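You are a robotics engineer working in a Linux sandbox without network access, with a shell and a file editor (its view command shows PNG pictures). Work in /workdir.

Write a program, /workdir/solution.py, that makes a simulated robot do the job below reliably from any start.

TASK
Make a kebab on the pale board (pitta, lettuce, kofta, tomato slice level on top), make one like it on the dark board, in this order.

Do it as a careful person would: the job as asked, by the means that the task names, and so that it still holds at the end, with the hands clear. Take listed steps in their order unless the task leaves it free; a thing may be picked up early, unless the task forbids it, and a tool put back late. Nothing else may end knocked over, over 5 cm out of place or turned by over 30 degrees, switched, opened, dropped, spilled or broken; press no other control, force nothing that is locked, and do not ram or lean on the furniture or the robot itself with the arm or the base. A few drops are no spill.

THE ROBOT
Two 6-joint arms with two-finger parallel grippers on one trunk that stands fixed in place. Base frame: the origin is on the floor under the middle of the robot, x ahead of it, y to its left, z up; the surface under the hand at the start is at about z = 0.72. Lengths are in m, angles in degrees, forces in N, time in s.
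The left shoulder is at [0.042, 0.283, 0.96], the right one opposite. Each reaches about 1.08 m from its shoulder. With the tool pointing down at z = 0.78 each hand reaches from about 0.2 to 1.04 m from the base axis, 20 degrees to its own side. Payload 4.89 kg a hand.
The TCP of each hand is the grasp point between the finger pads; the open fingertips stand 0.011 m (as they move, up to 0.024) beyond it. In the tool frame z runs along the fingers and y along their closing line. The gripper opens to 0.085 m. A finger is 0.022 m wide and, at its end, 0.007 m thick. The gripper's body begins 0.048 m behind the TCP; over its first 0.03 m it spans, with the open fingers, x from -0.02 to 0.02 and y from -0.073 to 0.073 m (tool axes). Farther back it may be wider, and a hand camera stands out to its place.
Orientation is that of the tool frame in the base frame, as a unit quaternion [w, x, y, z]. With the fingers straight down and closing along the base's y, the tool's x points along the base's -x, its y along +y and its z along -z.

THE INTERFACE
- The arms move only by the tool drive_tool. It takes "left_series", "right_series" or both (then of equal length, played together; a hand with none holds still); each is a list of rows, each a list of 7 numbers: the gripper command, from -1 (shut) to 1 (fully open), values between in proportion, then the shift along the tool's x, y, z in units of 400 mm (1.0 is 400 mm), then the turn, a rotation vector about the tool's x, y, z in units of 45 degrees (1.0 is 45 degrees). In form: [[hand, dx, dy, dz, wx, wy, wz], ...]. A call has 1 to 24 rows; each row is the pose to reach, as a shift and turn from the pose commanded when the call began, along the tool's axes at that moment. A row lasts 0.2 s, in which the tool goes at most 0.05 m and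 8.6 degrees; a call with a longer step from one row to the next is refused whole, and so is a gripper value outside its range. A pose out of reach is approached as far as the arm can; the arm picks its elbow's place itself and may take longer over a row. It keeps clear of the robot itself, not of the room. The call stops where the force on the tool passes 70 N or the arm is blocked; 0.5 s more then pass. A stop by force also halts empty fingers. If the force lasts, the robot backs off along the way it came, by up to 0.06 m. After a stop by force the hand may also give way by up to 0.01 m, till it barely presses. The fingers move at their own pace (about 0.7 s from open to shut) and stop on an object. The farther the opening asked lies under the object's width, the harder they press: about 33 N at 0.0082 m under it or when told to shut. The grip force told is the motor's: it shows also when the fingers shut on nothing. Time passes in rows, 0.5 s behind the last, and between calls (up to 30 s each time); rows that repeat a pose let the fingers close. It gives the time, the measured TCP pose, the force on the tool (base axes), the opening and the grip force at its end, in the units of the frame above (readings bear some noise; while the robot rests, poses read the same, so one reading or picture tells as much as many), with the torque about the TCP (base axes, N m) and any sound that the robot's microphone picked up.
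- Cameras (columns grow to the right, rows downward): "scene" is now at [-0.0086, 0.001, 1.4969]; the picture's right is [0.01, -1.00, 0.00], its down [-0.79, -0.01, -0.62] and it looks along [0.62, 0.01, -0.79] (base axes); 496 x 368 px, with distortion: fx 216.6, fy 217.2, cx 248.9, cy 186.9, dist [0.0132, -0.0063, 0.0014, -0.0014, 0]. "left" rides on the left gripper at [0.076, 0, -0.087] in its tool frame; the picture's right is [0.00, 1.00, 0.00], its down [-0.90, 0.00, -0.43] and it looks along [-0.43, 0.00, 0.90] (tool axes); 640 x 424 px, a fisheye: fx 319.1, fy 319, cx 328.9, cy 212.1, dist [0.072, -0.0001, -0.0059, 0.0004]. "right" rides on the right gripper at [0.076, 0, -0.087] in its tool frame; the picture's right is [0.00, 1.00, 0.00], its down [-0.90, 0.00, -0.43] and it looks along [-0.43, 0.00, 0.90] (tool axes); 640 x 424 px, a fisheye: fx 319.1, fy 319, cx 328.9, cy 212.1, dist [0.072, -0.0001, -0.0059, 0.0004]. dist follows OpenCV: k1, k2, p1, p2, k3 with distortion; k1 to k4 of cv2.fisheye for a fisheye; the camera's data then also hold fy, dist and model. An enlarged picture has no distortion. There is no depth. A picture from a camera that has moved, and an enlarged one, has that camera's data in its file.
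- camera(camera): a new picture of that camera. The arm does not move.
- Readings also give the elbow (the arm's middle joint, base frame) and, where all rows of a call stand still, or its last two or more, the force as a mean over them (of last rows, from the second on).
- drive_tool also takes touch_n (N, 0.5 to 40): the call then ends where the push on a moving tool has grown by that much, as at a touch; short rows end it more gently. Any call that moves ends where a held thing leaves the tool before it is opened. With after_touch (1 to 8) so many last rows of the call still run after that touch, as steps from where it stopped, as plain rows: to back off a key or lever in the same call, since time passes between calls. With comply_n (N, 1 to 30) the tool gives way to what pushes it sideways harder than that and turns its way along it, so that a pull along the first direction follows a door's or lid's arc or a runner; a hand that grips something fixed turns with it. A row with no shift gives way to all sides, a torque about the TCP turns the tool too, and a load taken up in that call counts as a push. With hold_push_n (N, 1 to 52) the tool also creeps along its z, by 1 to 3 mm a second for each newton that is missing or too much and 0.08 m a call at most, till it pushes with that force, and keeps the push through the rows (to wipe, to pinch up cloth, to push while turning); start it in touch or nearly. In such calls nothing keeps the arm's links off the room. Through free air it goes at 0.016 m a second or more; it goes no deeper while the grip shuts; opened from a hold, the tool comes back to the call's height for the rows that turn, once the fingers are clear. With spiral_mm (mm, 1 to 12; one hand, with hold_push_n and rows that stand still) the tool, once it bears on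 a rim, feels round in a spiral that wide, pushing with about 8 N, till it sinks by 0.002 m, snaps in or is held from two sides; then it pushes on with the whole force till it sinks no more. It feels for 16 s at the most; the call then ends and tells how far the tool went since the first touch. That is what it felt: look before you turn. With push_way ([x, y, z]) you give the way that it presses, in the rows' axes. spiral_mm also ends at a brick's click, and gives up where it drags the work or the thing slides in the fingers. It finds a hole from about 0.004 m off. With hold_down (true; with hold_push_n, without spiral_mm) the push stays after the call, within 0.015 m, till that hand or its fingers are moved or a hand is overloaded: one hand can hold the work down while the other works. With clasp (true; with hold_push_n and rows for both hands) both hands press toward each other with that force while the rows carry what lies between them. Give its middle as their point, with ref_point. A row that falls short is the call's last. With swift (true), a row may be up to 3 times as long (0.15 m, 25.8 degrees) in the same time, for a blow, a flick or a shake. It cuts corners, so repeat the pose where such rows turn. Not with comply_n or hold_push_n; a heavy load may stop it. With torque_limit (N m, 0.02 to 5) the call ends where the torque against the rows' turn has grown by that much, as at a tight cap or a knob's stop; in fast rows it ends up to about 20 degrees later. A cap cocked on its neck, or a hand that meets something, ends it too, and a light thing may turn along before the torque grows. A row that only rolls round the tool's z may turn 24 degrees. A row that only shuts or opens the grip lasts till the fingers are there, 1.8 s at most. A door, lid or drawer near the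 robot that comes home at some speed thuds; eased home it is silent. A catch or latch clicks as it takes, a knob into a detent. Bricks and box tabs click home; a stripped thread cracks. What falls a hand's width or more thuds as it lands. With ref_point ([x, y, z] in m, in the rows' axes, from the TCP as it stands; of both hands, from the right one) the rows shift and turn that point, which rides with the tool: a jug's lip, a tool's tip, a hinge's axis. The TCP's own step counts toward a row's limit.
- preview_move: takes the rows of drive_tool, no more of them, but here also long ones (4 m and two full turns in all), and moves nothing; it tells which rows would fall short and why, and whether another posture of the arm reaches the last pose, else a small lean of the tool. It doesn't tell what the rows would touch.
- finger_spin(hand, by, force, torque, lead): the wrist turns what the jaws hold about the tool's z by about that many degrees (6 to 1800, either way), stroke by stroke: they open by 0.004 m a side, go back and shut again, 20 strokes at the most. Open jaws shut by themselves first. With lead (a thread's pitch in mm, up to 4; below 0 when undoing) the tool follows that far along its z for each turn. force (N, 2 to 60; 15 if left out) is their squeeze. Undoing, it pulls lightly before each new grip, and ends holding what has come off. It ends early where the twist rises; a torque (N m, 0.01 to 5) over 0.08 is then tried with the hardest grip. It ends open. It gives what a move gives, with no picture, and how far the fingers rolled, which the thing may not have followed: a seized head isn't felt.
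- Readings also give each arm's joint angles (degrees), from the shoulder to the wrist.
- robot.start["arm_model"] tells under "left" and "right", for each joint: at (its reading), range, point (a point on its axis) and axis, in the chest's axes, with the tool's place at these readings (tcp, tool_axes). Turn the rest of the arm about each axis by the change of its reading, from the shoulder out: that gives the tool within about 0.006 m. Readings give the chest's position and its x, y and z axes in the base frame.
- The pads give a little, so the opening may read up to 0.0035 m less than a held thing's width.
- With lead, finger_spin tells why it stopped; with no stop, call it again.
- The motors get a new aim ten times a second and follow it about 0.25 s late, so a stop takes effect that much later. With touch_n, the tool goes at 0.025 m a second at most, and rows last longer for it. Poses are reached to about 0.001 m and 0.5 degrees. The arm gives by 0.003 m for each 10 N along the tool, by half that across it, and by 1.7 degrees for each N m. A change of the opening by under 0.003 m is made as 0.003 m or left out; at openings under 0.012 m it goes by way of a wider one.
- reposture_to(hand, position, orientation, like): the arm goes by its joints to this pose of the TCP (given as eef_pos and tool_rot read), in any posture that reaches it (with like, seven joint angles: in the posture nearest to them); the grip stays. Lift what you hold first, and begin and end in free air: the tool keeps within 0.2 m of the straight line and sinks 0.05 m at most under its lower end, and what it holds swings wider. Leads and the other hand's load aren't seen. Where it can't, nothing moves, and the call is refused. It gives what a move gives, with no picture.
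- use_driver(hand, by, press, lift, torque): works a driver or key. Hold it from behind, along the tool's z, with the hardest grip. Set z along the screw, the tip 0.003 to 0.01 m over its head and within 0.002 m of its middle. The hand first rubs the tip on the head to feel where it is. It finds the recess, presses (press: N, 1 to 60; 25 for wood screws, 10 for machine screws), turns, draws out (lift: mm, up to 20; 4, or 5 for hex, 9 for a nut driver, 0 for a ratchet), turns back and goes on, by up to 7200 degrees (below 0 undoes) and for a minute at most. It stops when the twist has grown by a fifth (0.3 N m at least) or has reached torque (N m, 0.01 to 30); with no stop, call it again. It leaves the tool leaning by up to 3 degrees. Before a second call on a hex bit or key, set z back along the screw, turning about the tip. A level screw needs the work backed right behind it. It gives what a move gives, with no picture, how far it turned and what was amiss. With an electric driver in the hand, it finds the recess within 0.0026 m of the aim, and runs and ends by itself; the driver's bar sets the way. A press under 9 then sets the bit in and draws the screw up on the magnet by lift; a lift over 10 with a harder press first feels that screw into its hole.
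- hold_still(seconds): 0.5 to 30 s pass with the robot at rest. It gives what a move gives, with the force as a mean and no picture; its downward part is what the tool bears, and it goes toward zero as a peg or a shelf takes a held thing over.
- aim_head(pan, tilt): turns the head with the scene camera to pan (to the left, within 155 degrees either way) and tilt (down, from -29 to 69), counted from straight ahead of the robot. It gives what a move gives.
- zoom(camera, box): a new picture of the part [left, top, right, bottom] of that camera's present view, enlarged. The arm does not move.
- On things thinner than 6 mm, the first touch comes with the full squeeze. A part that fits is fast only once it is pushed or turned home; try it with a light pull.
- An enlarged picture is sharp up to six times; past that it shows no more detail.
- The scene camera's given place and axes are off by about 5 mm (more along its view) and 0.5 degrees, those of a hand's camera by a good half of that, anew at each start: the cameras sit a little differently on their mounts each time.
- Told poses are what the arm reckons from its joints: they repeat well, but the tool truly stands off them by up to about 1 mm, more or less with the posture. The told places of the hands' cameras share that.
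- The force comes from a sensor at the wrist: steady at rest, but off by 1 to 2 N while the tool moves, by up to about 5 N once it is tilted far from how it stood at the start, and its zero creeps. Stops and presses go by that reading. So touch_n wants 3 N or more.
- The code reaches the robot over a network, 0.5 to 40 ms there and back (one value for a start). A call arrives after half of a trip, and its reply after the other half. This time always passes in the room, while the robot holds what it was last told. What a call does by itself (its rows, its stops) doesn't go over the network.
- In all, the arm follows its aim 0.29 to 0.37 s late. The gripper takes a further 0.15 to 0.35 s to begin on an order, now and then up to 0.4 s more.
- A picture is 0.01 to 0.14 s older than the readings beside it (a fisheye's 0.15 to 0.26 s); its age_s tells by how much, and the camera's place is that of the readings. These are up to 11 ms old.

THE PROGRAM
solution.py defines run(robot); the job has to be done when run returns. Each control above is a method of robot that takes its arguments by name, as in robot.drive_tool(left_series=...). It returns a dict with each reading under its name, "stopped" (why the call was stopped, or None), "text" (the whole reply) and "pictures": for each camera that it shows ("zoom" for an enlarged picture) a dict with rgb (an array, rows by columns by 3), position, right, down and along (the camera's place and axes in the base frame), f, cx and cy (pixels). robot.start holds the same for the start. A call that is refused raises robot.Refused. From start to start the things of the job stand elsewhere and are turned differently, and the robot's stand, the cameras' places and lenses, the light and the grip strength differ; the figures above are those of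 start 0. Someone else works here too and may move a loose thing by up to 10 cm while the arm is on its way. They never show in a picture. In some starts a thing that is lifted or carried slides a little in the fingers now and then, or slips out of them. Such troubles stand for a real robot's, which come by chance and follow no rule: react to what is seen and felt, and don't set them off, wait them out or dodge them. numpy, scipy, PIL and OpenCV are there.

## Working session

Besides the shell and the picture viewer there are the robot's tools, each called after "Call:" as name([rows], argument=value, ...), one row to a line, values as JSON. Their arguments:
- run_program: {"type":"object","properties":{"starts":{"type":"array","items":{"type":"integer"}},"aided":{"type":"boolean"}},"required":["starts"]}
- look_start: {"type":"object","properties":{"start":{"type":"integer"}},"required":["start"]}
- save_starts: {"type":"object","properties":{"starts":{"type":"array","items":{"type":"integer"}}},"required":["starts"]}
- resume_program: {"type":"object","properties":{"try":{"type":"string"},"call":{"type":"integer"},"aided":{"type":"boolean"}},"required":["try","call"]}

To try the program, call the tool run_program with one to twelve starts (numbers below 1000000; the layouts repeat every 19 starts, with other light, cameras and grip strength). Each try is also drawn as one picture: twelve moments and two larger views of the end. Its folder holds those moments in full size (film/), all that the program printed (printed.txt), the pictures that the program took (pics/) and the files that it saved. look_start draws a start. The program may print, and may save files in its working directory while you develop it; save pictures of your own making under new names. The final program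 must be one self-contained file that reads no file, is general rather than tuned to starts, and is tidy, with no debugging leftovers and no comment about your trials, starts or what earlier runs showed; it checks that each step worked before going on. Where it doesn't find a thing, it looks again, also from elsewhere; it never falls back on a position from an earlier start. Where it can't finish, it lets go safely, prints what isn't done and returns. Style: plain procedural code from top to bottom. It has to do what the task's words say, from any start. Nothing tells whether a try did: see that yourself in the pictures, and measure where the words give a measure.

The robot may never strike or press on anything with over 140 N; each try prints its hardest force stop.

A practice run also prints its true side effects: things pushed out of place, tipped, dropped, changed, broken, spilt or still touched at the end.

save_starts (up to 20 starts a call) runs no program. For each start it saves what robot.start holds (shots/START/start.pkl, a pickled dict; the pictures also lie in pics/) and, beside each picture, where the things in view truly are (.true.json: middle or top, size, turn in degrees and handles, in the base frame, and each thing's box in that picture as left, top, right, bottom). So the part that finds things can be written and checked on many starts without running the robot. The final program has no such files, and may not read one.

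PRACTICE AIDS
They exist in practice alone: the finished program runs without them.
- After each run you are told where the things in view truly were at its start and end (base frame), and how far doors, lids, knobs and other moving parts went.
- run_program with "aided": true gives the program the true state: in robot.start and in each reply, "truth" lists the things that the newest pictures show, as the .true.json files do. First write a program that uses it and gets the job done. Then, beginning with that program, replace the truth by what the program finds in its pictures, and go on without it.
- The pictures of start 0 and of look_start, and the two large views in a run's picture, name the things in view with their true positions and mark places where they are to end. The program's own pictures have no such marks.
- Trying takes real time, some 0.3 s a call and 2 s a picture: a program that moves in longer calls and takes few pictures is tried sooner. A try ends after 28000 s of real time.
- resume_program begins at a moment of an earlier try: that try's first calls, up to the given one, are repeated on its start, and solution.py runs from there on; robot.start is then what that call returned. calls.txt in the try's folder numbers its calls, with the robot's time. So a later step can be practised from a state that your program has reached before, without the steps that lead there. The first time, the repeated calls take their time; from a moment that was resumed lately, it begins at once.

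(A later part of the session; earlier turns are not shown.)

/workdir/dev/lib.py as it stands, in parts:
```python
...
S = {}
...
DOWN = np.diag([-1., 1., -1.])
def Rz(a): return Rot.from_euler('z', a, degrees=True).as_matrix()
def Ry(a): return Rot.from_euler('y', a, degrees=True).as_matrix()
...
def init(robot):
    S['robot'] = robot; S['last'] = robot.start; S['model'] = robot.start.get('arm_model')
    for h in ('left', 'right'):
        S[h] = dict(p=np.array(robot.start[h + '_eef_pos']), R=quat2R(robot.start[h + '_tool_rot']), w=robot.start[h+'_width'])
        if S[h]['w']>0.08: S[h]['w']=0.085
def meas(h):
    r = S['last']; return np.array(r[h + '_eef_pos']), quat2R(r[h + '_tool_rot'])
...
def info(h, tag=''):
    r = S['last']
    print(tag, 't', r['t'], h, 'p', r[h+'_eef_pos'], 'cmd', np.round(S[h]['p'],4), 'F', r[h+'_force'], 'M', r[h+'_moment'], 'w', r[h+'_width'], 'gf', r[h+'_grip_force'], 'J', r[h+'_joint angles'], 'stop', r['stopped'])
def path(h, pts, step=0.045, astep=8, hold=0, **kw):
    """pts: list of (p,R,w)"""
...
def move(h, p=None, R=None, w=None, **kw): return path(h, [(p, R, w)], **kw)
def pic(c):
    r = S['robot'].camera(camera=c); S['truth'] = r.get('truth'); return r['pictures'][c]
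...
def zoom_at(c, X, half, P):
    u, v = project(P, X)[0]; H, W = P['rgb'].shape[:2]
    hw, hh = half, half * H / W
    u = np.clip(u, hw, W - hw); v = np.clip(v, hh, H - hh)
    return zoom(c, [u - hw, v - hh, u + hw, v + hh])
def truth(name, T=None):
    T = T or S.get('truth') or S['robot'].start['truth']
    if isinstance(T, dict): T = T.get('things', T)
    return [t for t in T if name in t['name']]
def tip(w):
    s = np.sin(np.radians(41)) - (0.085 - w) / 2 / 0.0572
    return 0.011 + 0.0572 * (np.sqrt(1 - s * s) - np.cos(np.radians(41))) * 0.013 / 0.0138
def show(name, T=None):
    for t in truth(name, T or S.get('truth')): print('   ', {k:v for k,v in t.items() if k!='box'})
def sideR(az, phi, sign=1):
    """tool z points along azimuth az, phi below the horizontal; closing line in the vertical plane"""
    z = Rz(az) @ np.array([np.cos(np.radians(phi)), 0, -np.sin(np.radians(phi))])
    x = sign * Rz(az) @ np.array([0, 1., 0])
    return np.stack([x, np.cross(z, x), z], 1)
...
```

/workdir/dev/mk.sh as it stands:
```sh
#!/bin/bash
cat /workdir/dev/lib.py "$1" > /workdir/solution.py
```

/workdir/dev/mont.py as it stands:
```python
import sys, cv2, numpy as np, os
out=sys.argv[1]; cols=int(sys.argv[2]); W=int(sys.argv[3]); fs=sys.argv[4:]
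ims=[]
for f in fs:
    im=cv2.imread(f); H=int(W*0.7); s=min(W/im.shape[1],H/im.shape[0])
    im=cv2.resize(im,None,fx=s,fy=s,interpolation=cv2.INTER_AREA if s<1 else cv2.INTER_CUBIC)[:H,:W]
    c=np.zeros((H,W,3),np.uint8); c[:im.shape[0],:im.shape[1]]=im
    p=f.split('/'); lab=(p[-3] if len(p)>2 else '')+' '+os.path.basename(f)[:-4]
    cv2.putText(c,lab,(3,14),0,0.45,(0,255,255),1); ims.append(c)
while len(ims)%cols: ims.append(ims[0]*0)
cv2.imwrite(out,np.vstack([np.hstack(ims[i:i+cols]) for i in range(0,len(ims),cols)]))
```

View /tmp/a.png

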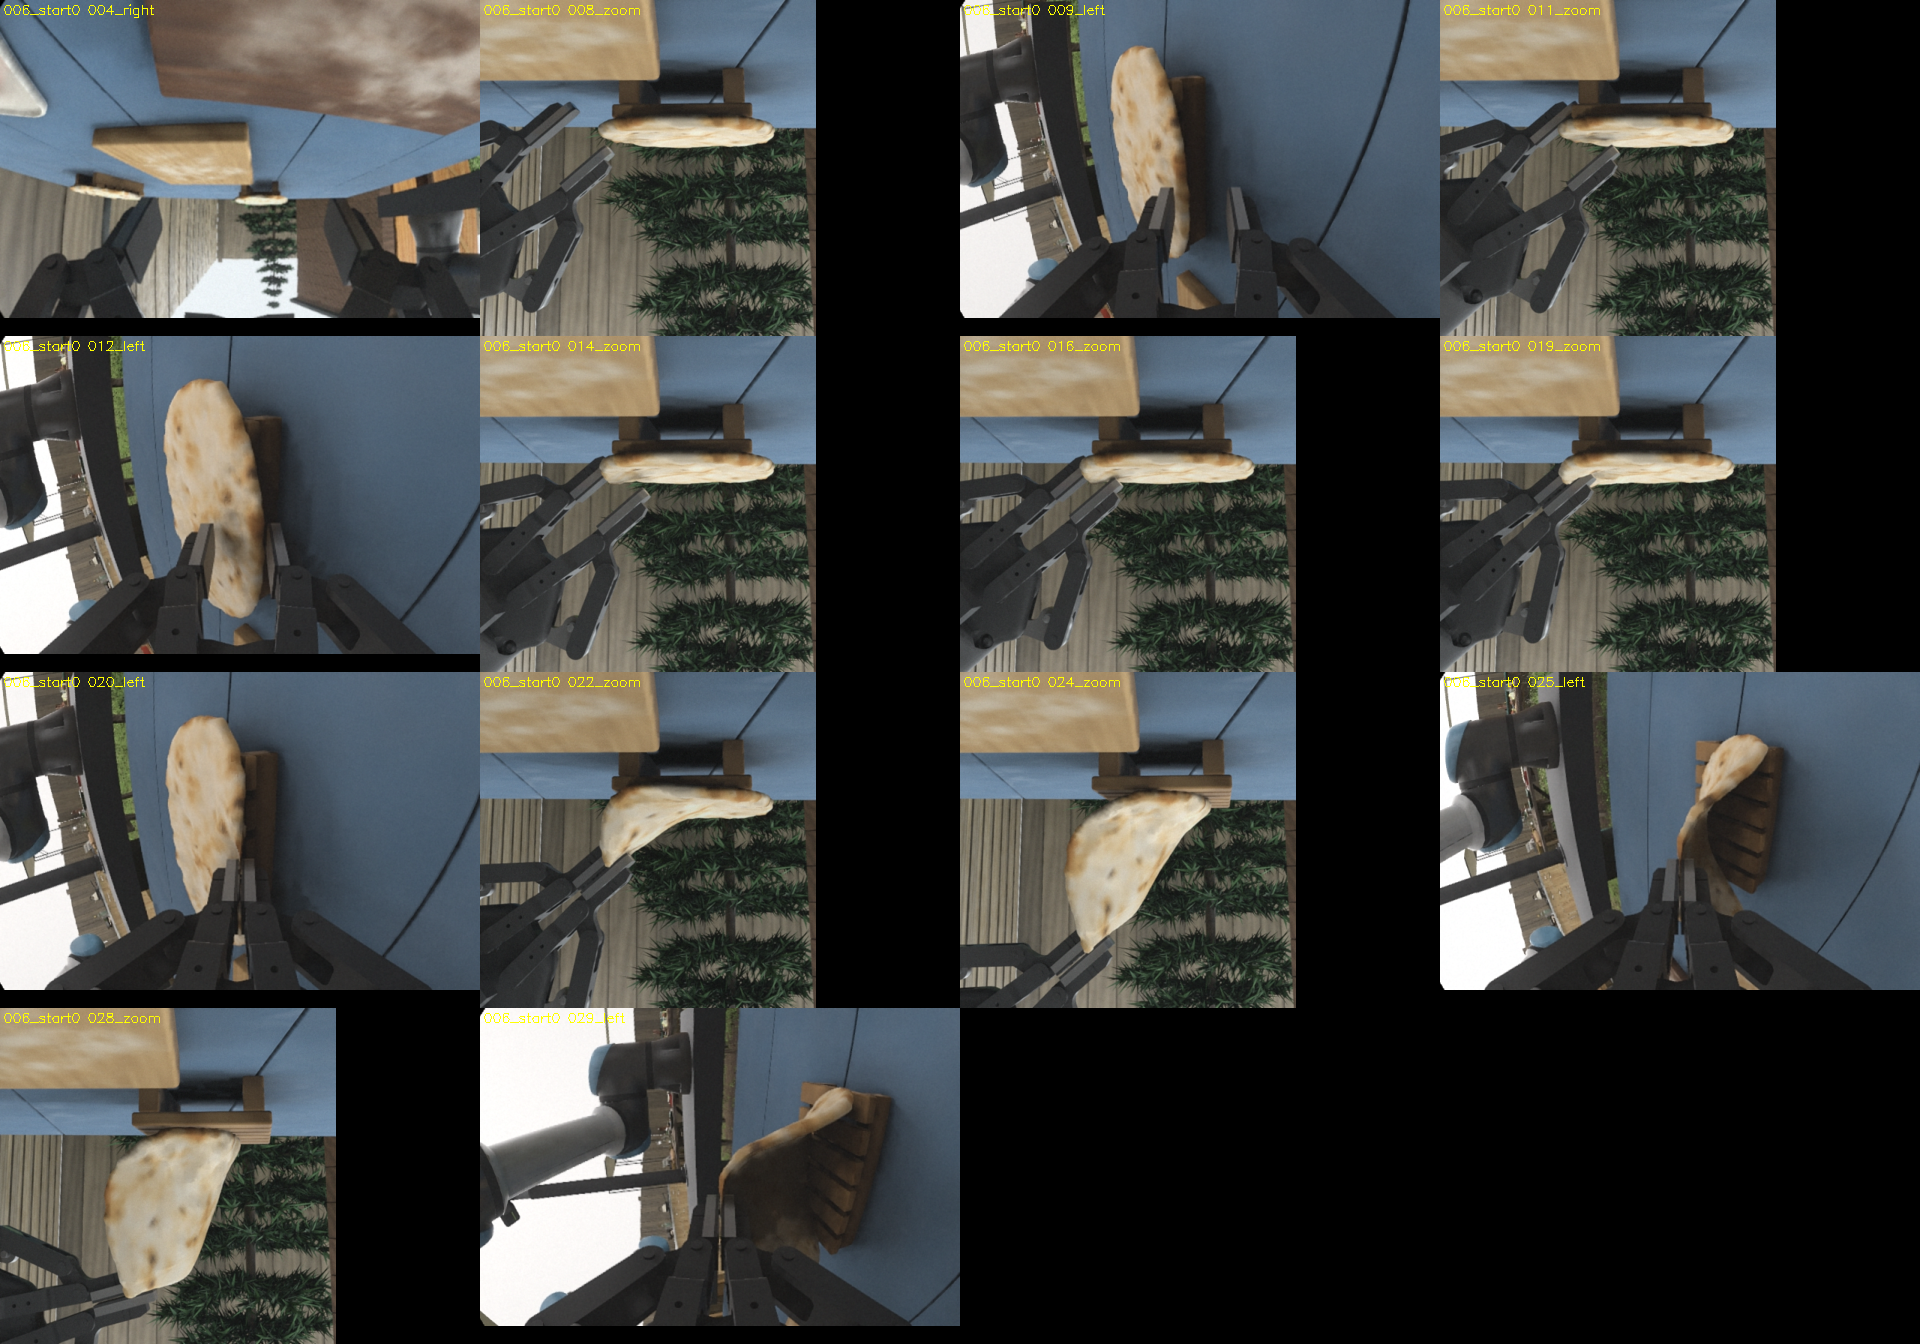

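```bash
cd /workdir; cat > dev/e5.py <<'E'

def st(tag):
    r=S['last']; h='right'; print(tag,'p',r[h+'_eef_pos'],'F',r[h+'_force'],'w',r[h+'_width'],'gf',r[h+'_grip_force'],(r['stopped'] or '')[:70])
def run(robot):
    init(robot); h='right'
    move('left', [0.485, 0.3, 0.9], Rz(-90)@DOWN)
    move('left', [0.485, 0.25, 0.81], Rz(-90)@Ry(-50)@DOWN); P=pic('left')
    def look(n): zoom_at('left',[0.485,-0.055,0.76],55,P); show(n)
    R=Rz(91)@DOWN
    c=np.array([0.6535,-0.321-0.028,0])
    move(h,c+[0,0,0.82],R,0.078); pic(h)
    move(h,c+[0,0,0.76]); move(h,c+[0,0,0.73],touch_n=3,step=0.004); st('touch'); print(tip(0.078))
    pic(h)
    z0=0.7255
    for w in (0.074,0.070,0.066,0.062,0.058,0.054):
        move(h,c+[0,0,z0+tip(w)],w=w,hold=3); st(w)
        if S['last']['right_grip_force']>6: break
    pic(h); show('lettuce')
    move(h,c+[0,0,0.82]); st('lift'); pic(h); show('lettuce')
    b=np.array([0.485,-0.055,0]); R2=Rz(168-90+91-1-180+90+2)@DOWN
    R2=Rz(-12)@DOWN; ax=Rz(-12)@[1,0,0]
    move(h,b-ax*0.028+[0,0,0.82],R2); look('lettuce')
    move(h,b-ax*0.028+[0,0,z0+0.0145+tip(w)]); st('down'); look('lettuce')
    move(h,w=0.078,hold=3); move(h,b+[0,0,0.83]); look('lettuce')
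    c=np.array([0.473,-0.331,0])
    move(h,c+[0,0,0.83],R,0.062)
    move(h,c+[0,0,0.728+tip(0.062)]); st('kofta'); pic(h)
    for w in (0.052,0.048,0.045,0.042,0.039,0.036,0.033,0.03):
        move(h,c+[0,0,0.728+tip(w)],w=w,hold=3); st(w)
        if S['last']['right_grip_force']>4: break
    pic(h); move(h,c+[0,0,0.83]); st('lift'); pic(h); show('kofta')
    move(h,b+[0,0,0.83],R2); look('kofta')
    move(h,b+[0,0,0.728+0.019+tip(w)]); st('down'); look('kofta')
    move(h,w=0.055,hold=3); move(h,b+[0,0,0.83]); look('kofta'); show('lettuce')
    c=np.array([0.709,-0.109,0])
    move(h,c+[0,0,0.83],Rz(68)@DOWN,0.06)
    move(h,c+[0,0,0.76]); move(h,c+[0,0,0.735],touch_n=3,step=0.004); st('touch'); print(tip(0.06)); pic(h)
    for w in (0.052,0.048,0.045,0.042,0.039,0.036,0.033,0.03):
        move(h,c+[0,0,0.726+tip(w)],w=w,hold=3); st(w)
        if S['last']['right_grip_force']>4: break
    pic(h); move(h,c+[0,0,0.83]); st('lift'); pic(h); show('tomato s')
    move(h,b+[0,0,0.83],R2); look('tomato s')
    move(h,b+[0,0,0.726+0.038+tip(w)]); st('down'); look('tomato s')
    move(h,w=0.06,hold=3); move(h,b+[0,0,0.83]); look('tomato s'); pic(h)
E
dev/mk.sh dev/e5.py
```

```text
(no output)
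```

Call:
run_program(starts=[0], aided=true)

```text
start 0: the program ran to its end; ended at 72 s after 63 calls; force stops 0; side effects: none; picture: runs/007_start0/film.png
truly, at the start (base frame, m): warm pitta middle [0.524, 0.403, 0.751]; warm pitta middle [0.839, 0.341, 0.751]; cos lettuce leaf middle [0.555, -0.323, 0.732], turned -89.0 degrees; cos lettuce leaf middle [0.653, -0.321, 0.732], turned -89.0 degrees; lamb kofta middle [0.401, -0.33, 0.734]; lamb kofta middle [0.473, -0.331, 0.733]; tomato slice middle [0.738, -0.039, 0.729]; tomato slice middle [0.709, -0.109, 0.729]; pale board middle [0.622, 0.167, 0.729], turned -87.0 degrees; dark board middle [0.485, -0.055, 0.729], turned 168.0 degrees; white fillings tray middle [0.531, -0.325, 0.726], turned -89.0 degrees; slatted trivet middle [0.524, 0.403, 0.734], turned -83.0 degrees; slatted trivet middle [0.839, 0.341, 0.734], turned -71.0 degrees; white tomato dish middle [0.724, -0.074, 0.724], turned -112.0 degrees
truly, at the end (base frame, m): warm pitta middle [0.524, 0.403, 0.751]; warm pitta middle [0.839, 0.341, 0.751]; cos lettuce leaf middle [0.556, -0.323, 0.732], turned -88.0 degrees; cos lettuce leaf middle [0.487, -0.054, 0.746], turned 169.0 degrees; lamb kofta middle [0.401, -0.33, 0.734]; lamb kofta middle [0.484, -0.056, 0.752]; tomato slice middle [0.738, -0.039, 0.729]; tomato slice middle [0.485, -0.055, 0.765]; pale board middle [0.622, 0.167, 0.729], turned -87.0 degrees; dark board middle [0.485, -0.055, 0.729], turned 168.0 degrees; slatted trivet middle [0.524, 0.403, 0.734], turned -83.0 degrees; white tomato dish middle [0.724, -0.074, 0.724], turned -112.0 degrees; white fillings tray middle [0.531, -0.325, 0.726], turned -89.0 degrees; slatted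 trivet middle [0.839, 0.341, 0.734], turned -71.0 degrees
 leaf', 'centre': [0.556, -0.323, 0.732], 'size': [0.157, 0.082, 0.016], 'yaw': -88.0, 'tilt': 0, 'foot_top_z': [0.724, 0.74]}
    {'name': 'cos lettuce leaf', 'centre': [0.487, -0.054, 0.746], 'size': [0.157, 0.084, 0.015], 'yaw': 169.0, 'tilt': 2, 'foot_top_z': [0.736, 0.755]}
touch p [0.709, -0.1085, 0.7428] F [-0.3, -0.3, 1.5] w 0.0601 gf 0.1 stopped in row 7 (right hand): the force on the tool changed by as muc
0.018785999630166264
0.052 p [0.7091, -0.1095, 0.7458] F [-0.2, 0.1, 0.1] w 0.0521 gf 0.0 
0.048 p [0.709, -0.1094, 0.7467] F [-0.3, -0.1, -0.1] w 0.0479 gf 0.0 
0.045 p [0.7089, -0.1093, 0.7475] F [-0.2, -0.4, -0.3] w 0.0452 gf 0.1 
0.042 p [0.7089, -0.1093, 0.7475] F [-0.2, -0.3, -0.3] w 0.0429 gf 0.6 
0.039 p [0.7089, -0.1093, 0.7477] F [-0.3, -0.4, 0.3] w 0.0399 gf 3.8 
0.036 p [0.7091, -0.1092, 0.749] F [-0.1, -0.2, 0.0] w 0.038 gf 6.4 
lift p [0.7087, -0.1096, 0.8294] F [0.2, -0.4, -0.7] w 0.0373 gf 4.5 
    {'name': 'tomato slice', 'centre': [0.738, -0.039, 0.729], 'corners': [[0.736, -0.016, 0.729], [0.716, -0.041, 0.729], [0.74, -0.061, 0.729], [0.76, -0.036, 0.729]], 'top_z': 0.733}
    {'name': 'tomato slice', 'centre': [0.709, -0.109, 0.805], 'corners': [[0.702, -0.088, 0.804], [0.689, -0.119, 0.806], [0.716, -0.13, 0.804], [0.729, -0.099, 0.805]], 'top_z': 0.814}
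    {'name': 'tomato slice', 'centre': [0.738, -0.039, 0.729], 'corners': [[0.736, -0.016, 0.729], [0.716, -0.041, 0.729], [0.74, -0.061, 0.729], [0.76, -0.036, 0.729]], 'top_z': 0.733}
    {'name': 'tomato slice', 'centre': [0.485, -0.055, 0.803], 'corners': [[0.473, -0.036, 0.803], [0.467, -0.066, 0.804], [0.498, -0.073, 0.803], [0.505, -0.045, 0.801]], 'top_z': 0.812}
down p [0.4846, -0.0546, 0.7878] F [0.0, -0.1, 2.0] w 0.0376 gf 5.3 
    {'name': 'tomato slice', 'centre': [0.738, -0.039, 0.729], 'corners': [[0.736, -0.016, 0.729], [0.716, -0.041, 0.729], [0.74, -0.061, 0.729], [0.76, -0.036, 0.729]], 'top_z': 0.733}
    {'name': 'tomato slice', 'centre': [0.485, -0.055, 0.765], 'corners': [[0.473, -0.036, 0.765], [0.466, -0.066, 0.765], [0.498, -0.073, 0.765], [0.504, -0.043, 0.765]], 'top_z': 0.771}
    {'name': 'tomato slice', 'centre': [0.738, -0.039, 0.729], 'corners': [[0.736, -0.016, 0.729], [0.716, -0.041, 0.729], [0.74, -0.061, 0.729], [0.76, -0.036, 0.729]], 'top_z': 0.733}
    {'name': 'tomato slice', 'centre': [0.485, -0.055, 0.765], 'corners': [[0.473, -0.036, 0.766], [0.466, -0.067, 0.765], [0.498, -0.073, 0.765], [0.504, -0.043, 0.766]], 'top_z': 0.771}
```

```bash
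cd /workdir; d=$(ls -d runs/* | tail -1); grep -v "0.555, -0.323\|0.401, -0.33\|0.738, -0.039" $d/printed.txt | cut -c1-210; python3 dev/mont.py /tmp/a.png 5 384 $(ls $d/pics/*.png | grep -v 000_)
```

```text
touch p [0.6538, -0.3494, 0.7447] F [0.2, 0.0, 0.3] w 0.0785 gf 0.3 stopped in row 6 (right hand): the force on the tool changed by as muc
0.013646363613358695
0.074 p [0.6533, -0.3488, 0.7408] F [0.0, 0.5, 1.4] w 0.0742 gf 0.5 
0.07 p [0.6531, -0.3486, 0.7419] F [-0.1, 0.2, 0.6] w 0.0709 gf 1.1 
0.066 p [0.6531, -0.3486, 0.7429] F [-0.2, 0.1, 0.0] w 0.0683 gf 6.3 
    {'name': 'cos lettuce leaf', 'centre': [0.653, -0.321, 0.732], 'size': [0.157, 0.084, 0.015], 'yaw': -88.0, 'tilt': 2, 'foot_top_z': [0.722, 0.741]}
lift p [0.6535, -0.3485, 0.8198] F [-0.4, -0.1, -0.6] w 0.0683 gf 6.1 
    {'name': 'cos lettuce leaf', 'centre': [0.653, -0.321, 0.808], 'size': [0.157, 0.084, 0.015], 'yaw': -88.0, 'tilt': 2, 'foot_top_z': [0.799, 0.818]}
    {'name': 'cos lettuce leaf', 'centre': [0.484, -0.054, 0.809], 'size': [0.157, 0.084, 0.015], 'yaw': 169.0, 'tilt': 3, 'foot_top_z': [0.798, 0.821]}
down p [0.4574, -0.0488, 0.7584] F [-0.5, 0.1, 0.2] w 0.0683 gf 6.2 
    {'name': 'cos lettuce leaf', 'centre': [0.485, -0.054, 0.746], 'size': [0.157, 0.084, 0.015], 'yaw': 169.0, 'tilt': 3, 'foot_top_z': [0.735, 0.758]}
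    {'name': 'cos lettuce leaf', 'centre': [0.485, -0.054, 0.746], 'size': [0.157, 0.084, 0.015], 'yaw': 169.0, 'tilt': 2, 'foot_top_z': [0.736, 0.755]}
kofta p [0.4723, -0.3312, 0.7475] F [0.1, -0.3, 0.6] w 0.0627 gf 0.0 
0.052 p [0.4727, -0.3311, 0.7495] F [-0.3, -0.4, 0.3] w 0.0528 gf 0.0 
0.048 p [0.4727, -0.3311, 0.7495] F [-0.3, -0.5, 0.2] w 0.0488 gf 0.1 
0.045 p [0.4724, -0.3313, 0.7503] F [-0.3, -0.1, 0.3] w 0.0449 gf 0.1 
0.042 p [0.4724, -0.3314, 0.7504] F [-0.3, -0.3, 0.5] w 0.0416 gf 0.1 
0.039 p [0.4724, -0.3314, 0.7505] F [-0.3, -0.3, 0.6] w 0.0393 gf 1.1 
0.036 p [0.4725, -0.3314, 0.7515] F [-0.1, -0.6, 0.1] w 0.037 gf 2.2 
0.033 p [0.4725, -0.3314, 0.7516] F [-0.4, -0.5, 0.5] w 0.0337 gf 3.6 
0.03 p [0.4725, -0.3314, 0.7518] F [-0.2, -0.4, 0.9] w 0.0314 gf 5.1 
lift p [0.473, -0.3315, 0.8298] F [0.1, -0.8, -0.9] w 0.0314 gf 4.1 
    {'name': 'lamb kofta', 'centre': [0.473, -0.331, 0.807], 'corners': [[0.489, -0.271, 0.799], [0.467, -0.264, 0.802], [0.457, -0.388, 0.801], [0.493, -0.386, 0.802]], 'top_z': 0.822}
    {'name': 'lamb kofta', 'centre': [0.485, -0.055, 0.807], 'corners': [[0.434, -0.025, 0.801], [0.427, -0.061, 0.802], [0.538, -0.084, 0.797], [0.547, -0.059, 0.803]], 'top_z': 0.823}
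down p [0.485, -0.0547, 0.7714] F [-0.6, -0.5, 0.1] w 0.0314 gf 4.4 
    {'name': 'lamb kofta', 'centre': [0.486, -0.055, 0.752], 'corners': [[0.433, -0.025, 0.748], [0.427, -0.061, 0.749], [0.55, -0.079, 0.748], [0.548, -0.057, 0.752]], 'top_z': 0.763}
    {'name': 'lamb kofta', 'centre': [0.485, -0.056, 0.752], 'corners': [[0.434, -0.027, 0.747], [0.427, -0.062, 0.749], [0.547, -0.081, 0.749], [0.545, -0.058, 0.752]], 'top_z': 0.762}
    {'name': 'cos lettuce leaf', 'centre': [0.556, -0.323, 0.732], 'size': [0.157, 0.082, 0.016], 'yaw': -88.0, 'tilt': 0, 'foot_top_z': [0.724, 0.74]}
    {'name': 'cos lettuce leaf', 'centre': [0.487, -0.054, 0.746], 'size': [0.157, 0.084, 0.015], 'yaw': 169.0, 'tilt': 2, 'foot_top_z': [0.736, 0.755]}
touch p [0.709, -0.1085, 0.7428] F [-0.3, -0.3, 1.5] w 0.0601 gf 0.1 stopped in row 7 (right hand): the force on the tool changed by as muc
0.018785999630166264
0.052 p [0.7091, -0.1095, 0.7458] F [-0.2, 0.1, 0.1] w 0.0521 gf 0.0 
0.048 p [0.709, -0.1094, 0.7467] F [-0.3, -0.1, -0.1] w 0.0479 gf 0.0 
0.045 p [0.7089, -0.1093, 0.7475] F [-0.2, -0.4, -0.3] w 0.0452 gf 0.1 
0.042 p [0.7089, -0.1093, 0.7475] F [-0.2, -0.3, -0.3] w 0.0429 gf 0.6 
0.039 p [0.7089, -0.1093, 0.7477] F [-0.3, -0.4, 0.3] w 0.0399 gf 3.8 
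0.036 p [0.7091, -0.1092, 0.749] F [-0.1, -0.2, 0.0] w 0.038 gf 6.4 
lift p [0.7087, -0.1096, 0.8294] F [0.2, -0.4, -0.7] w 0.0373 gf 4.5 
    {'name': 'tomato slice', 'centre': [0.709, -0.109, 0.805], 'corners': [[0.702, -0.088, 0.804], [0.689, -0.119, 0.806], [0.716, -0.13, 0.804], [0.729, -0.099, 0.805]], 'top_z': 0.814}
    {'name': 'tomato slice', 'centre': [0.485, -0.055, 0.803], 'corners': [[0.473, -0.036, 0.803], [0.467, -0.066, 0.804], [0.498, -0.073, 0.803], [0.505, -0.045, 0.801]], 'top_z': 0.812}
down p [0.4846, -0.0546, 0.7878] F [0.0, -0.1, 2.0] w 0.0376 gf 5.3 
    {'name': 'tomato slice', 'centre': [0.485, -0.055, 0.765], 'corners': [[0.473, -0.036, 0.765], [0.466, -0.066, 0.765], [0.498, -0.073, 0.765], [0.504, -0.043, 0.765]], 'top_z': 0.771}
    {'name': 'tomato slice', 'centre': [0.485, -0.055, 0.765], 'corners': [[0.473, -0.036, 0.766], [0.466, -0.067, 0.765], [0.498, -0.073, 0.765], [0.504, -0.043, 0.766]], 'top_z': 0.771}
```

View /tmp/a.png

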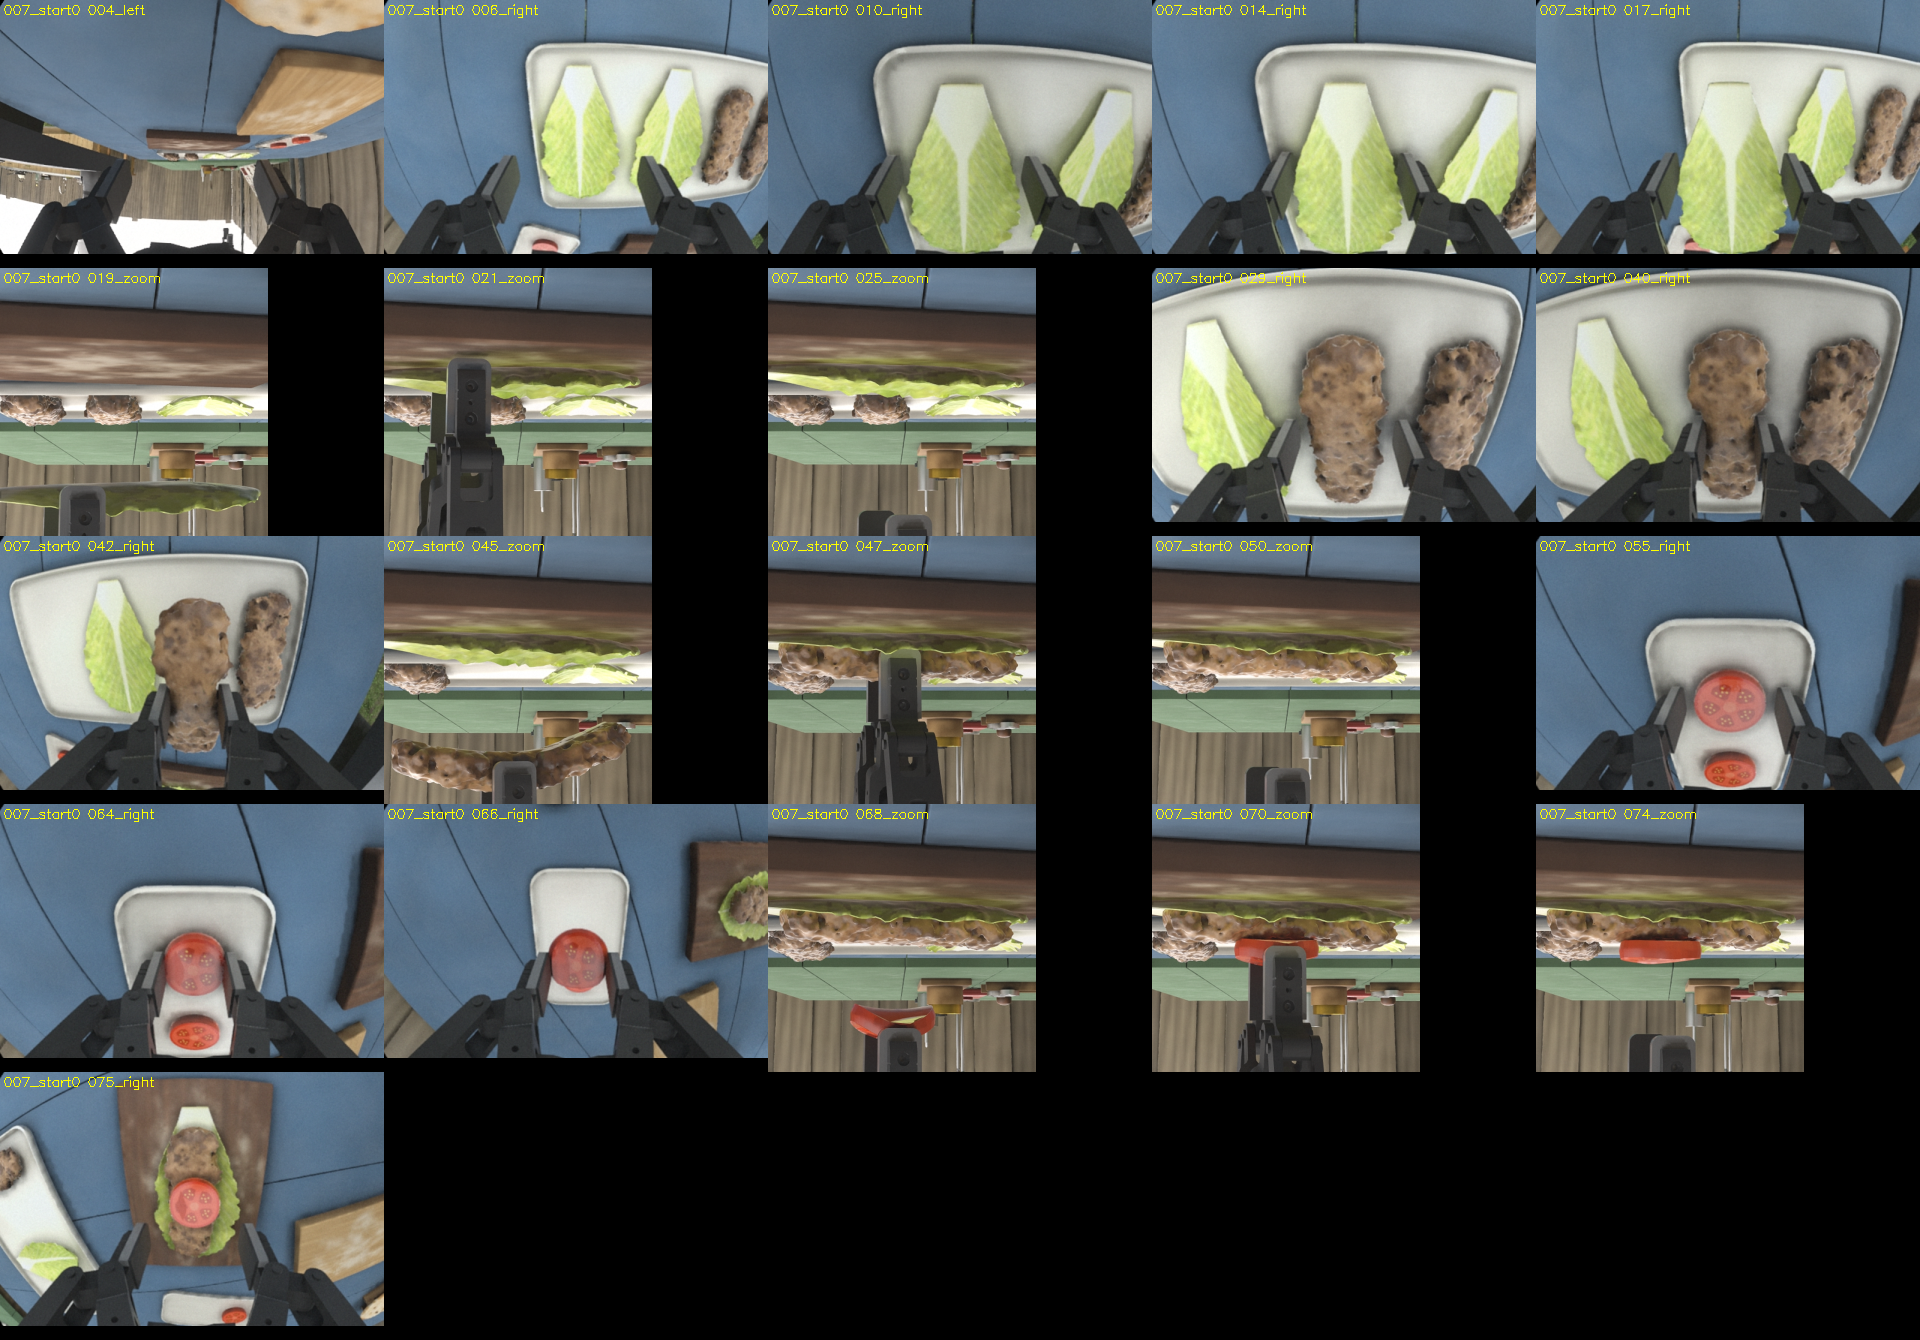

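```bash
cd /workdir; cat > dev/e6.py <<'E'

def st(tag,h='left'):
    r=S['last']; print(tag,'p',r[h+'_eef_pos'],'F',r[h+'_force'],'w',r[h+'_width'],'gf',r[h+'_grip_force'],(r['stopped'] or '')[:70])
def pit():
    t=[a for a in truth('pitta') if a['centre'][0]<0.75][0]; print('    ',t['centre'],t['corners'],t['top_z']); return t
def tcp(low,R,w):
    up=R[:,1]*np.sign(R[2,1]); return low+up*w/2-R[:,2]*tip(w)
def run(robot):
    init(robot); h='left'
    Ps=robot.start['pictures']['scene']
    move('right', [0.33, -0.05, 0.95], Rz(60)@DOWN)
    move('right', [0.38, -0.0, 0.86], Rz(35)@Ry(-35)@DOWN); info('right'); P=pic('right')
    def look(tag,X): st(tag); zoom_at('right',X,110,P); return pit()
    c=np.array([0.524,0.403,0.751]); az=-83; phi=50
    u=Rz(az)@[1,0,0]; Z=np.array([0,0,1.])
    R=sideR(az,phi,-1); w=0.034
    edge=c-u*0.084
    low=edge+u*0.010-Z*0.016
    move(h,tcp(low,R,w)-u*0.03+Z*0.1,sideR(az,89.9,-1),w)
    move(h,tcp(low,R,w)-u*0.02,R); move(h,tcp(low,R,w),step=0.01); look('in',edge)
    low=low+Z*0.012
    move(h,tcp(low,R,0.014),w=0.014,hold=3); look('half',edge)
    move(h,tcp(low,R,0.008),w=0.008,hold=3); look('shut',edge)
    path(h,[(tcp(low+u*0.15*(1-np.cos(a))*0.9+Z*0.15*np.sin(a),R,0.002),R,None) for a in np.radians([15,30,45,60,75])]+[(tcp(c+Z*0.19,R,0.002),R,None)],step=0.03)
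    look('hang',c+Z*0.1)
    b=np.array([0.622,0.167,0.738]); az=-87; u=Rz(az)@[1,0,0]; R=sideR(az,phi,-1)
    far=b+u*0.08
    move(h,tcp(far+Z*0.2,R,0.002),R,step=0.03); look('over',b+Z*0.08)
    L=0.152
    path(h,[(tcp(far-u*L*np.cos(a)+Z*(0.006+L*np.sin(a)),R,0.002),R,None) for a in np.radians([90,75,60])],step=0.02); look('60',b+Z*0.08)
    path(h,[(tcp(far-u*L*np.cos(a)+Z*(0.006+L*np.sin(a)),R,0.002),R,None) for a in np.radians([45,30,15,0])],step=0.02); look('0',b)
    low=far-u*L+Z*0.006
    move(h,tcp(low,R,0.02),w=0.02,hold=3); look('open',b)
    move(h,tcp(low-u*0.025+Z*0.005,R,0.02),step=0.01); move(h,tcp(low-u*0.025+Z*0.08,R,0.02)); t=look('clear',b)
    # top pinch, one finger off the end
    c=np.array(t['centre']); R=sideR(az,90,-1); w=0.04
    X=c-u*0.083+u*0.017
    move(h,X+Z*0.06,R,w); move(h,X+Z*0.01,touch_n=3,step=0.005); look('press',b)
    move(h,w=0.005,hold=4,hold_push_n=3); look('pinch',b)
    S[h]['p'],_=meas(h)
    move(h,S[h]['p']+Z*0.06+u*0.01,step=0.02); look('lift',b)
    move(h,S[h]['p']-Z*0.058-u*0.01,step=0.02); move(h,w=0.04,hold=3); move(h,S[h]['p']+Z*0.06); t=look('down',b)
    # top pinch in the middle
    c=np.array(t['centre']); R=sideR(az+90,90,1); w=0.06
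    move(h,c+Z*0.07,R,w); move(h,c+Z*0.01,touch_n=3,step=0.005); look('press',b)
    move(h,w=0.012,hold=4,hold_push_n=3); look('pinch',b)
    S[h]['p'],_=meas(h)
    move(h,S[h]['p']+Z*0.08,step=0.02); look('lift',b)
    move(h,S[h]['p']-Z*0.078,step=0.02); move(h,w=0.07,hold=3); move(h,S[h]['p']+Z*0.06); t=look('down',b)
E
dev/mk.sh dev/e6.py
```

```text
(no output)
```

Call:
run_program(starts=[0], aided=true)

```text
start 0: the program ran to its end; ended at 56 s after 46 calls; force stops 0; side effects: none; picture: runs/008_start0/film.png
truly, at the start (base frame, m): warm pitta middle [0.524, 0.403, 0.751]; warm pitta middle [0.839, 0.341, 0.751]; cos lettuce leaf middle [0.555, -0.323, 0.732], turned -89.0 degrees; cos lettuce leaf middle [0.653, -0.321, 0.732], turned -89.0 degrees; lamb kofta middle [0.401, -0.33, 0.734]; lamb kofta middle [0.473, -0.331, 0.733]; tomato slice middle [0.738, -0.039, 0.729]; tomato slice middle [0.709, -0.109, 0.729]; pale board middle [0.622, 0.167, 0.729], turned -87.0 degrees; dark board middle [0.485, -0.055, 0.729], turned 168.0 degrees; white fillings tray middle [0.531, -0.325, 0.726], turned -89.0 degrees; slatted trivet middle [0.524, 0.403, 0.734], turned -83.0 degrees; slatted trivet middle [0.839, 0.341, 0.734], turned -71.0 degrees; white tomato dish middle [0.724, -0.074, 0.724], turned -112.0 degrees
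truly, at the end (base frame, m): warm pitta middle [0.626, 0.174, 0.741]; warm pitta middle [0.839, 0.341, 0.751]; cos lettuce leaf middle [0.555, -0.323, 0.732], turned -89.0 degrees; cos lettuce leaf middle [0.653, -0.321, 0.732], turned -89.0 degrees; lamb kofta middle [0.401, -0.33, 0.734]; lamb kofta middle [0.473, -0.331, 0.733]; tomato slice middle [0.738, -0.039, 0.729]; tomato slice middle [0.709, -0.109, 0.729]; pale board middle [0.622, 0.167, 0.729], turned -87.0 degrees; dark board middle [0.485, -0.055, 0.729], turned 168.0 degrees; slatted trivet middle [0.524, 0.403, 0.734], turned -83.0 degrees; white tomato dish middle [0.724, -0.074, 0.724], turned -112.0 degrees; slatted trivet middle [0.839, 0.341, 0.734], turned -71.0 degrees; white fillings tray middle [0.531, -0.325, 0.726], turned -89.0 degrees
 [0.581, 0.074, 0.795], [0.676, 0.062, 0.792], [0.672, 0.078, 0.862]] 0.947
60 p [0.6214, 0.1776, 0.8946] F [0.6, -1.3, 0.2] w 0.0013 gf 8.7 
     [0.623, 0.138, 0.796] [[0.664, 0.161, 0.839], [0.579, 0.16, 0.837], [0.59, 0.095, 0.741], [0.662, 0.097, 0.741]] 0.885
0 p [0.6172, 0.2535, 0.7631] F [0.5, -0.8, 0.7] w 0.0013 gf 8.9 
     [0.622, 0.171, 0.743] [[0.647, 0.246, 0.749], [0.585, 0.243, 0.755], [0.595, 0.091, 0.74], [0.662, 0.1, 0.741]] 0.757
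open p [0.6175, 0.2471, 0.7685] F [0.8, -0.7, 0.4] w 0.0201 gf 0.0 
     [0.622, 0.17, 0.742] [[0.647, 0.244, 0.749], [0.573, 0.227, 0.748], [0.595, 0.091, 0.74], [0.662, 0.1, 0.741]] 0.753
clear p [0.6167, 0.2713, 0.8489] F [0.6, -1.2, 0.4] w 0.0201 gf 0.1 
     [0.622, 0.17, 0.741] [[0.647, 0.247, 0.739], [0.574, 0.229, 0.741], [0.595, 0.091, 0.74], [0.662, 0.1, 0.741]] 0.746
press p [0.6188, 0.2358, 0.7626] F [0.3, 0.7, 1.3] w 0.0399 gf 0.3 stopped in row 10 (left hand): the force on the tool changed by as muc
     [0.622, 0.17, 0.741] [[0.647, 0.247, 0.74], [0.582, 0.239, 0.742], [0.595, 0.091, 0.74], [0.662, 0.1, 0.741]] 0.746
pinch p [0.6184, 0.2353, 0.7645] F [0.0, -0.2, 3.3] w 0.0026 gf 2.0 
     [0.622, 0.175, 0.741] [[0.657, 0.24, 0.744], [0.572, 0.229, 0.744], [0.595, 0.095, 0.74], [0.662, 0.105, 0.741]] 0.747
lift p [0.6188, 0.226, 0.8234] F [-0.5, 0.0, -0.1] w 0.0017 gf 0.9 
     [0.624, 0.171, 0.755] [[0.655, 0.222, 0.804], [0.585, 0.233, 0.756], [0.595, 0.095, 0.74], [0.654, 0.097, 0.74]] 0.809
down p [0.6186, 0.2362, 0.8259] F [0.1, 0.4, 0.0] w 0.0399 gf 0.1 
     [0.624, 0.173, 0.741] [[0.665, 0.234, 0.743], [0.578, 0.23, 0.74], [0.595, 0.095, 0.74], [0.662, 0.105, 0.741]] 0.747
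press p [0.624, 0.1728, 0.76] F [0.3, 0.6, 1.0] w 0.0601 gf 0.2 stopped in row 12 (left hand): the force on the tool changed by as muc
     [0.624, 0.173, 0.741] [[0.665, 0.234, 0.743], [0.578, 0.23, 0.74], [0.595, 0.095, 0.74], [0.662, 0.105, 0.741]] 0.747
pinch p [0.6245, 0.173, 0.7651] F [0.5, -0.1, 2.8] w 0.0106 gf 1.2 
     [0.624, 0.174, 0.741] [[0.659, 0.24, 0.744], [0.586, 0.237, 0.741], [0.593, 0.097, 0.74], [0.655, 0.097, 0.74]] 0.746
lift p [0.6241, 0.1731, 0.8435] F [-0.4, 0.3, 0.0] w 0.0129 gf 0.2 
     [0.624, 0.174, 0.741] [[0.659, 0.24, 0.744], [0.586, 0.239, 0.741], [0.593, 0.097, 0.74], [0.662, 0.106, 0.741]] 0.746
down p [0.6235, 0.173, 0.8256] F [0.0, -0.1, -0.1] w 0.07 gf 0.0 
     [0.626, 0.174, 0.741] [[0.659, 0.24, 0.744], [0.586, 0.239, 0.741], [0.593, 0.097, 0.74], [0.662, 0.105, 0.741]] 0.746
```

```bash
cd /workdir; d=$(ls -d runs/* | tail -1); head -18 $d/printed.txt | cut -c1-210; python3 dev/mont.py /tmp/a.png 6 320 $(ls $d/pics/*.png | grep -v 000_)
```

```text
 t 4.6 right p [0.3802, 0.0002, 0.8598] cmd [0.38 0.   0.86] F [-1.4, -0.3, -0.7] M [0.08, -0.17, -0.03] w 0.0851 gf 0.0 J [39.0, 19.1, 0.0, 137.7, 191.6, 92.2, 3.1] stop None
in p [0.5151, 0.4779, 0.764] F [0.1, -0.6, 0.6] w 0.034 gf 0.1 
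     [0.524, 0.403, 0.751] [[0.537, 0.487, 0.75], [0.48, 0.467, 0.751], [0.505, 0.323, 0.75], [0.57, 0.34, 0.751]] 0.755
half p [0.5137, 0.4867, 0.7701] F [0.5, -1.1, 0.4] w 0.0139 gf 0.0 
     [0.524, 0.403, 0.751] [[0.543, 0.48, 0.751], [0.48, 0.467, 0.751], [0.505, 0.323, 0.75], [0.57, 0.34, 0.751]] 0.758
shut p [0.5136, 0.4888, 0.7681] F [0.5, -1.3, 1.3] w 0.0017 gf 8.6 
     [0.524, 0.404, 0.752] [[0.544, 0.483, 0.755], [0.483, 0.475, 0.762], [0.505, 0.323, 0.75], [0.57, 0.34, 0.751]] 0.764
hang p [0.5223, 0.4179, 0.9602] F [0.7, -1.0, 0.2] w 0.0017 gf 9.0 
     [0.523, 0.4, 0.848] [[0.572, 0.406, 0.843], [0.474, 0.4, 0.809], [0.475, 0.395, 0.813], [0.571, 0.401, 0.819]] 0.951
over p [0.6259, 0.1014, 0.957] F [0.5, -1.3, -0.1] w 0.0013 gf 9.1 
     [0.627, 0.075, 0.842] [[0.584, 0.087, 0.881], [0.581, 0.074, 0.795], [0.676, 0.062, 0.792], [0.672, 0.078, 0.862]] 0.947
60 p [0.6214, 0.1776, 0.8946] F [0.6, -1.3, 0.2] w 0.0013 gf 8.7 
     [0.623, 0.138, 0.796] [[0.664, 0.161, 0.839], [0.579, 0.16, 0.837], [0.59, 0.095, 0.741], [0.662, 0.097, 0.741]] 0.885
0 p [0.6172, 0.2535, 0.7631] F [0.5, -0.8, 0.7] w 0.0013 gf 8.9 
     [0.622, 0.171, 0.743] [[0.647, 0.246, 0.749], [0.585, 0.243, 0.755], [0.595, 0.091, 0.74], [0.662, 0.1, 0.741]] 0.757
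open p [0.6175, 0.2471, 0.7685] F [0.8, -0.7, 0.4] w 0.0201 gf 0.0 
     [0.622, 0.17, 0.742] [[0.647, 0.244, 0.749], [0.573, 0.227, 0.748], [0.595, 0.091, 0.74], [0.662, 0.1, 0.741]] 0.753
clear p [0.6167, 0.2713, 0.8489] F [0.6, -1.2, 0.4] w 0.0201 gf 0.1 
```

View /tmp/a.png

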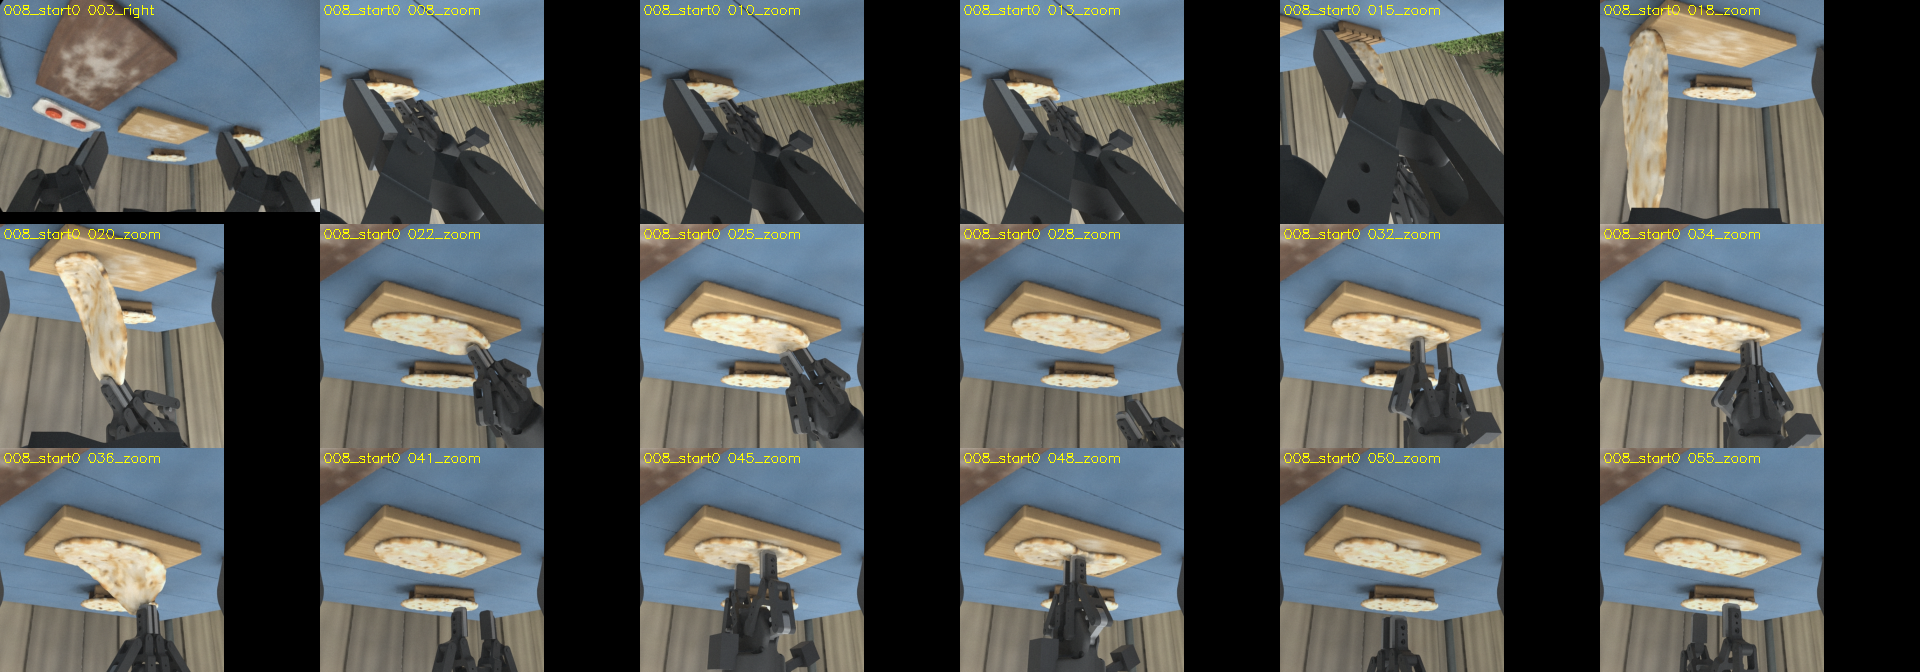

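```bash
cd /workdir; d=runs/008_start0; python3 dev/mont.py /tmp/a.png 3 600 $d/pics/028_zoom.png $d/pics/036_zoom.png $d/pics/055_zoom.png; python3 -c "
import cv2; a=cv2.imread('$d/film.png'); print(a.shape)"
```

```text
(1000, 1280, 3)
```

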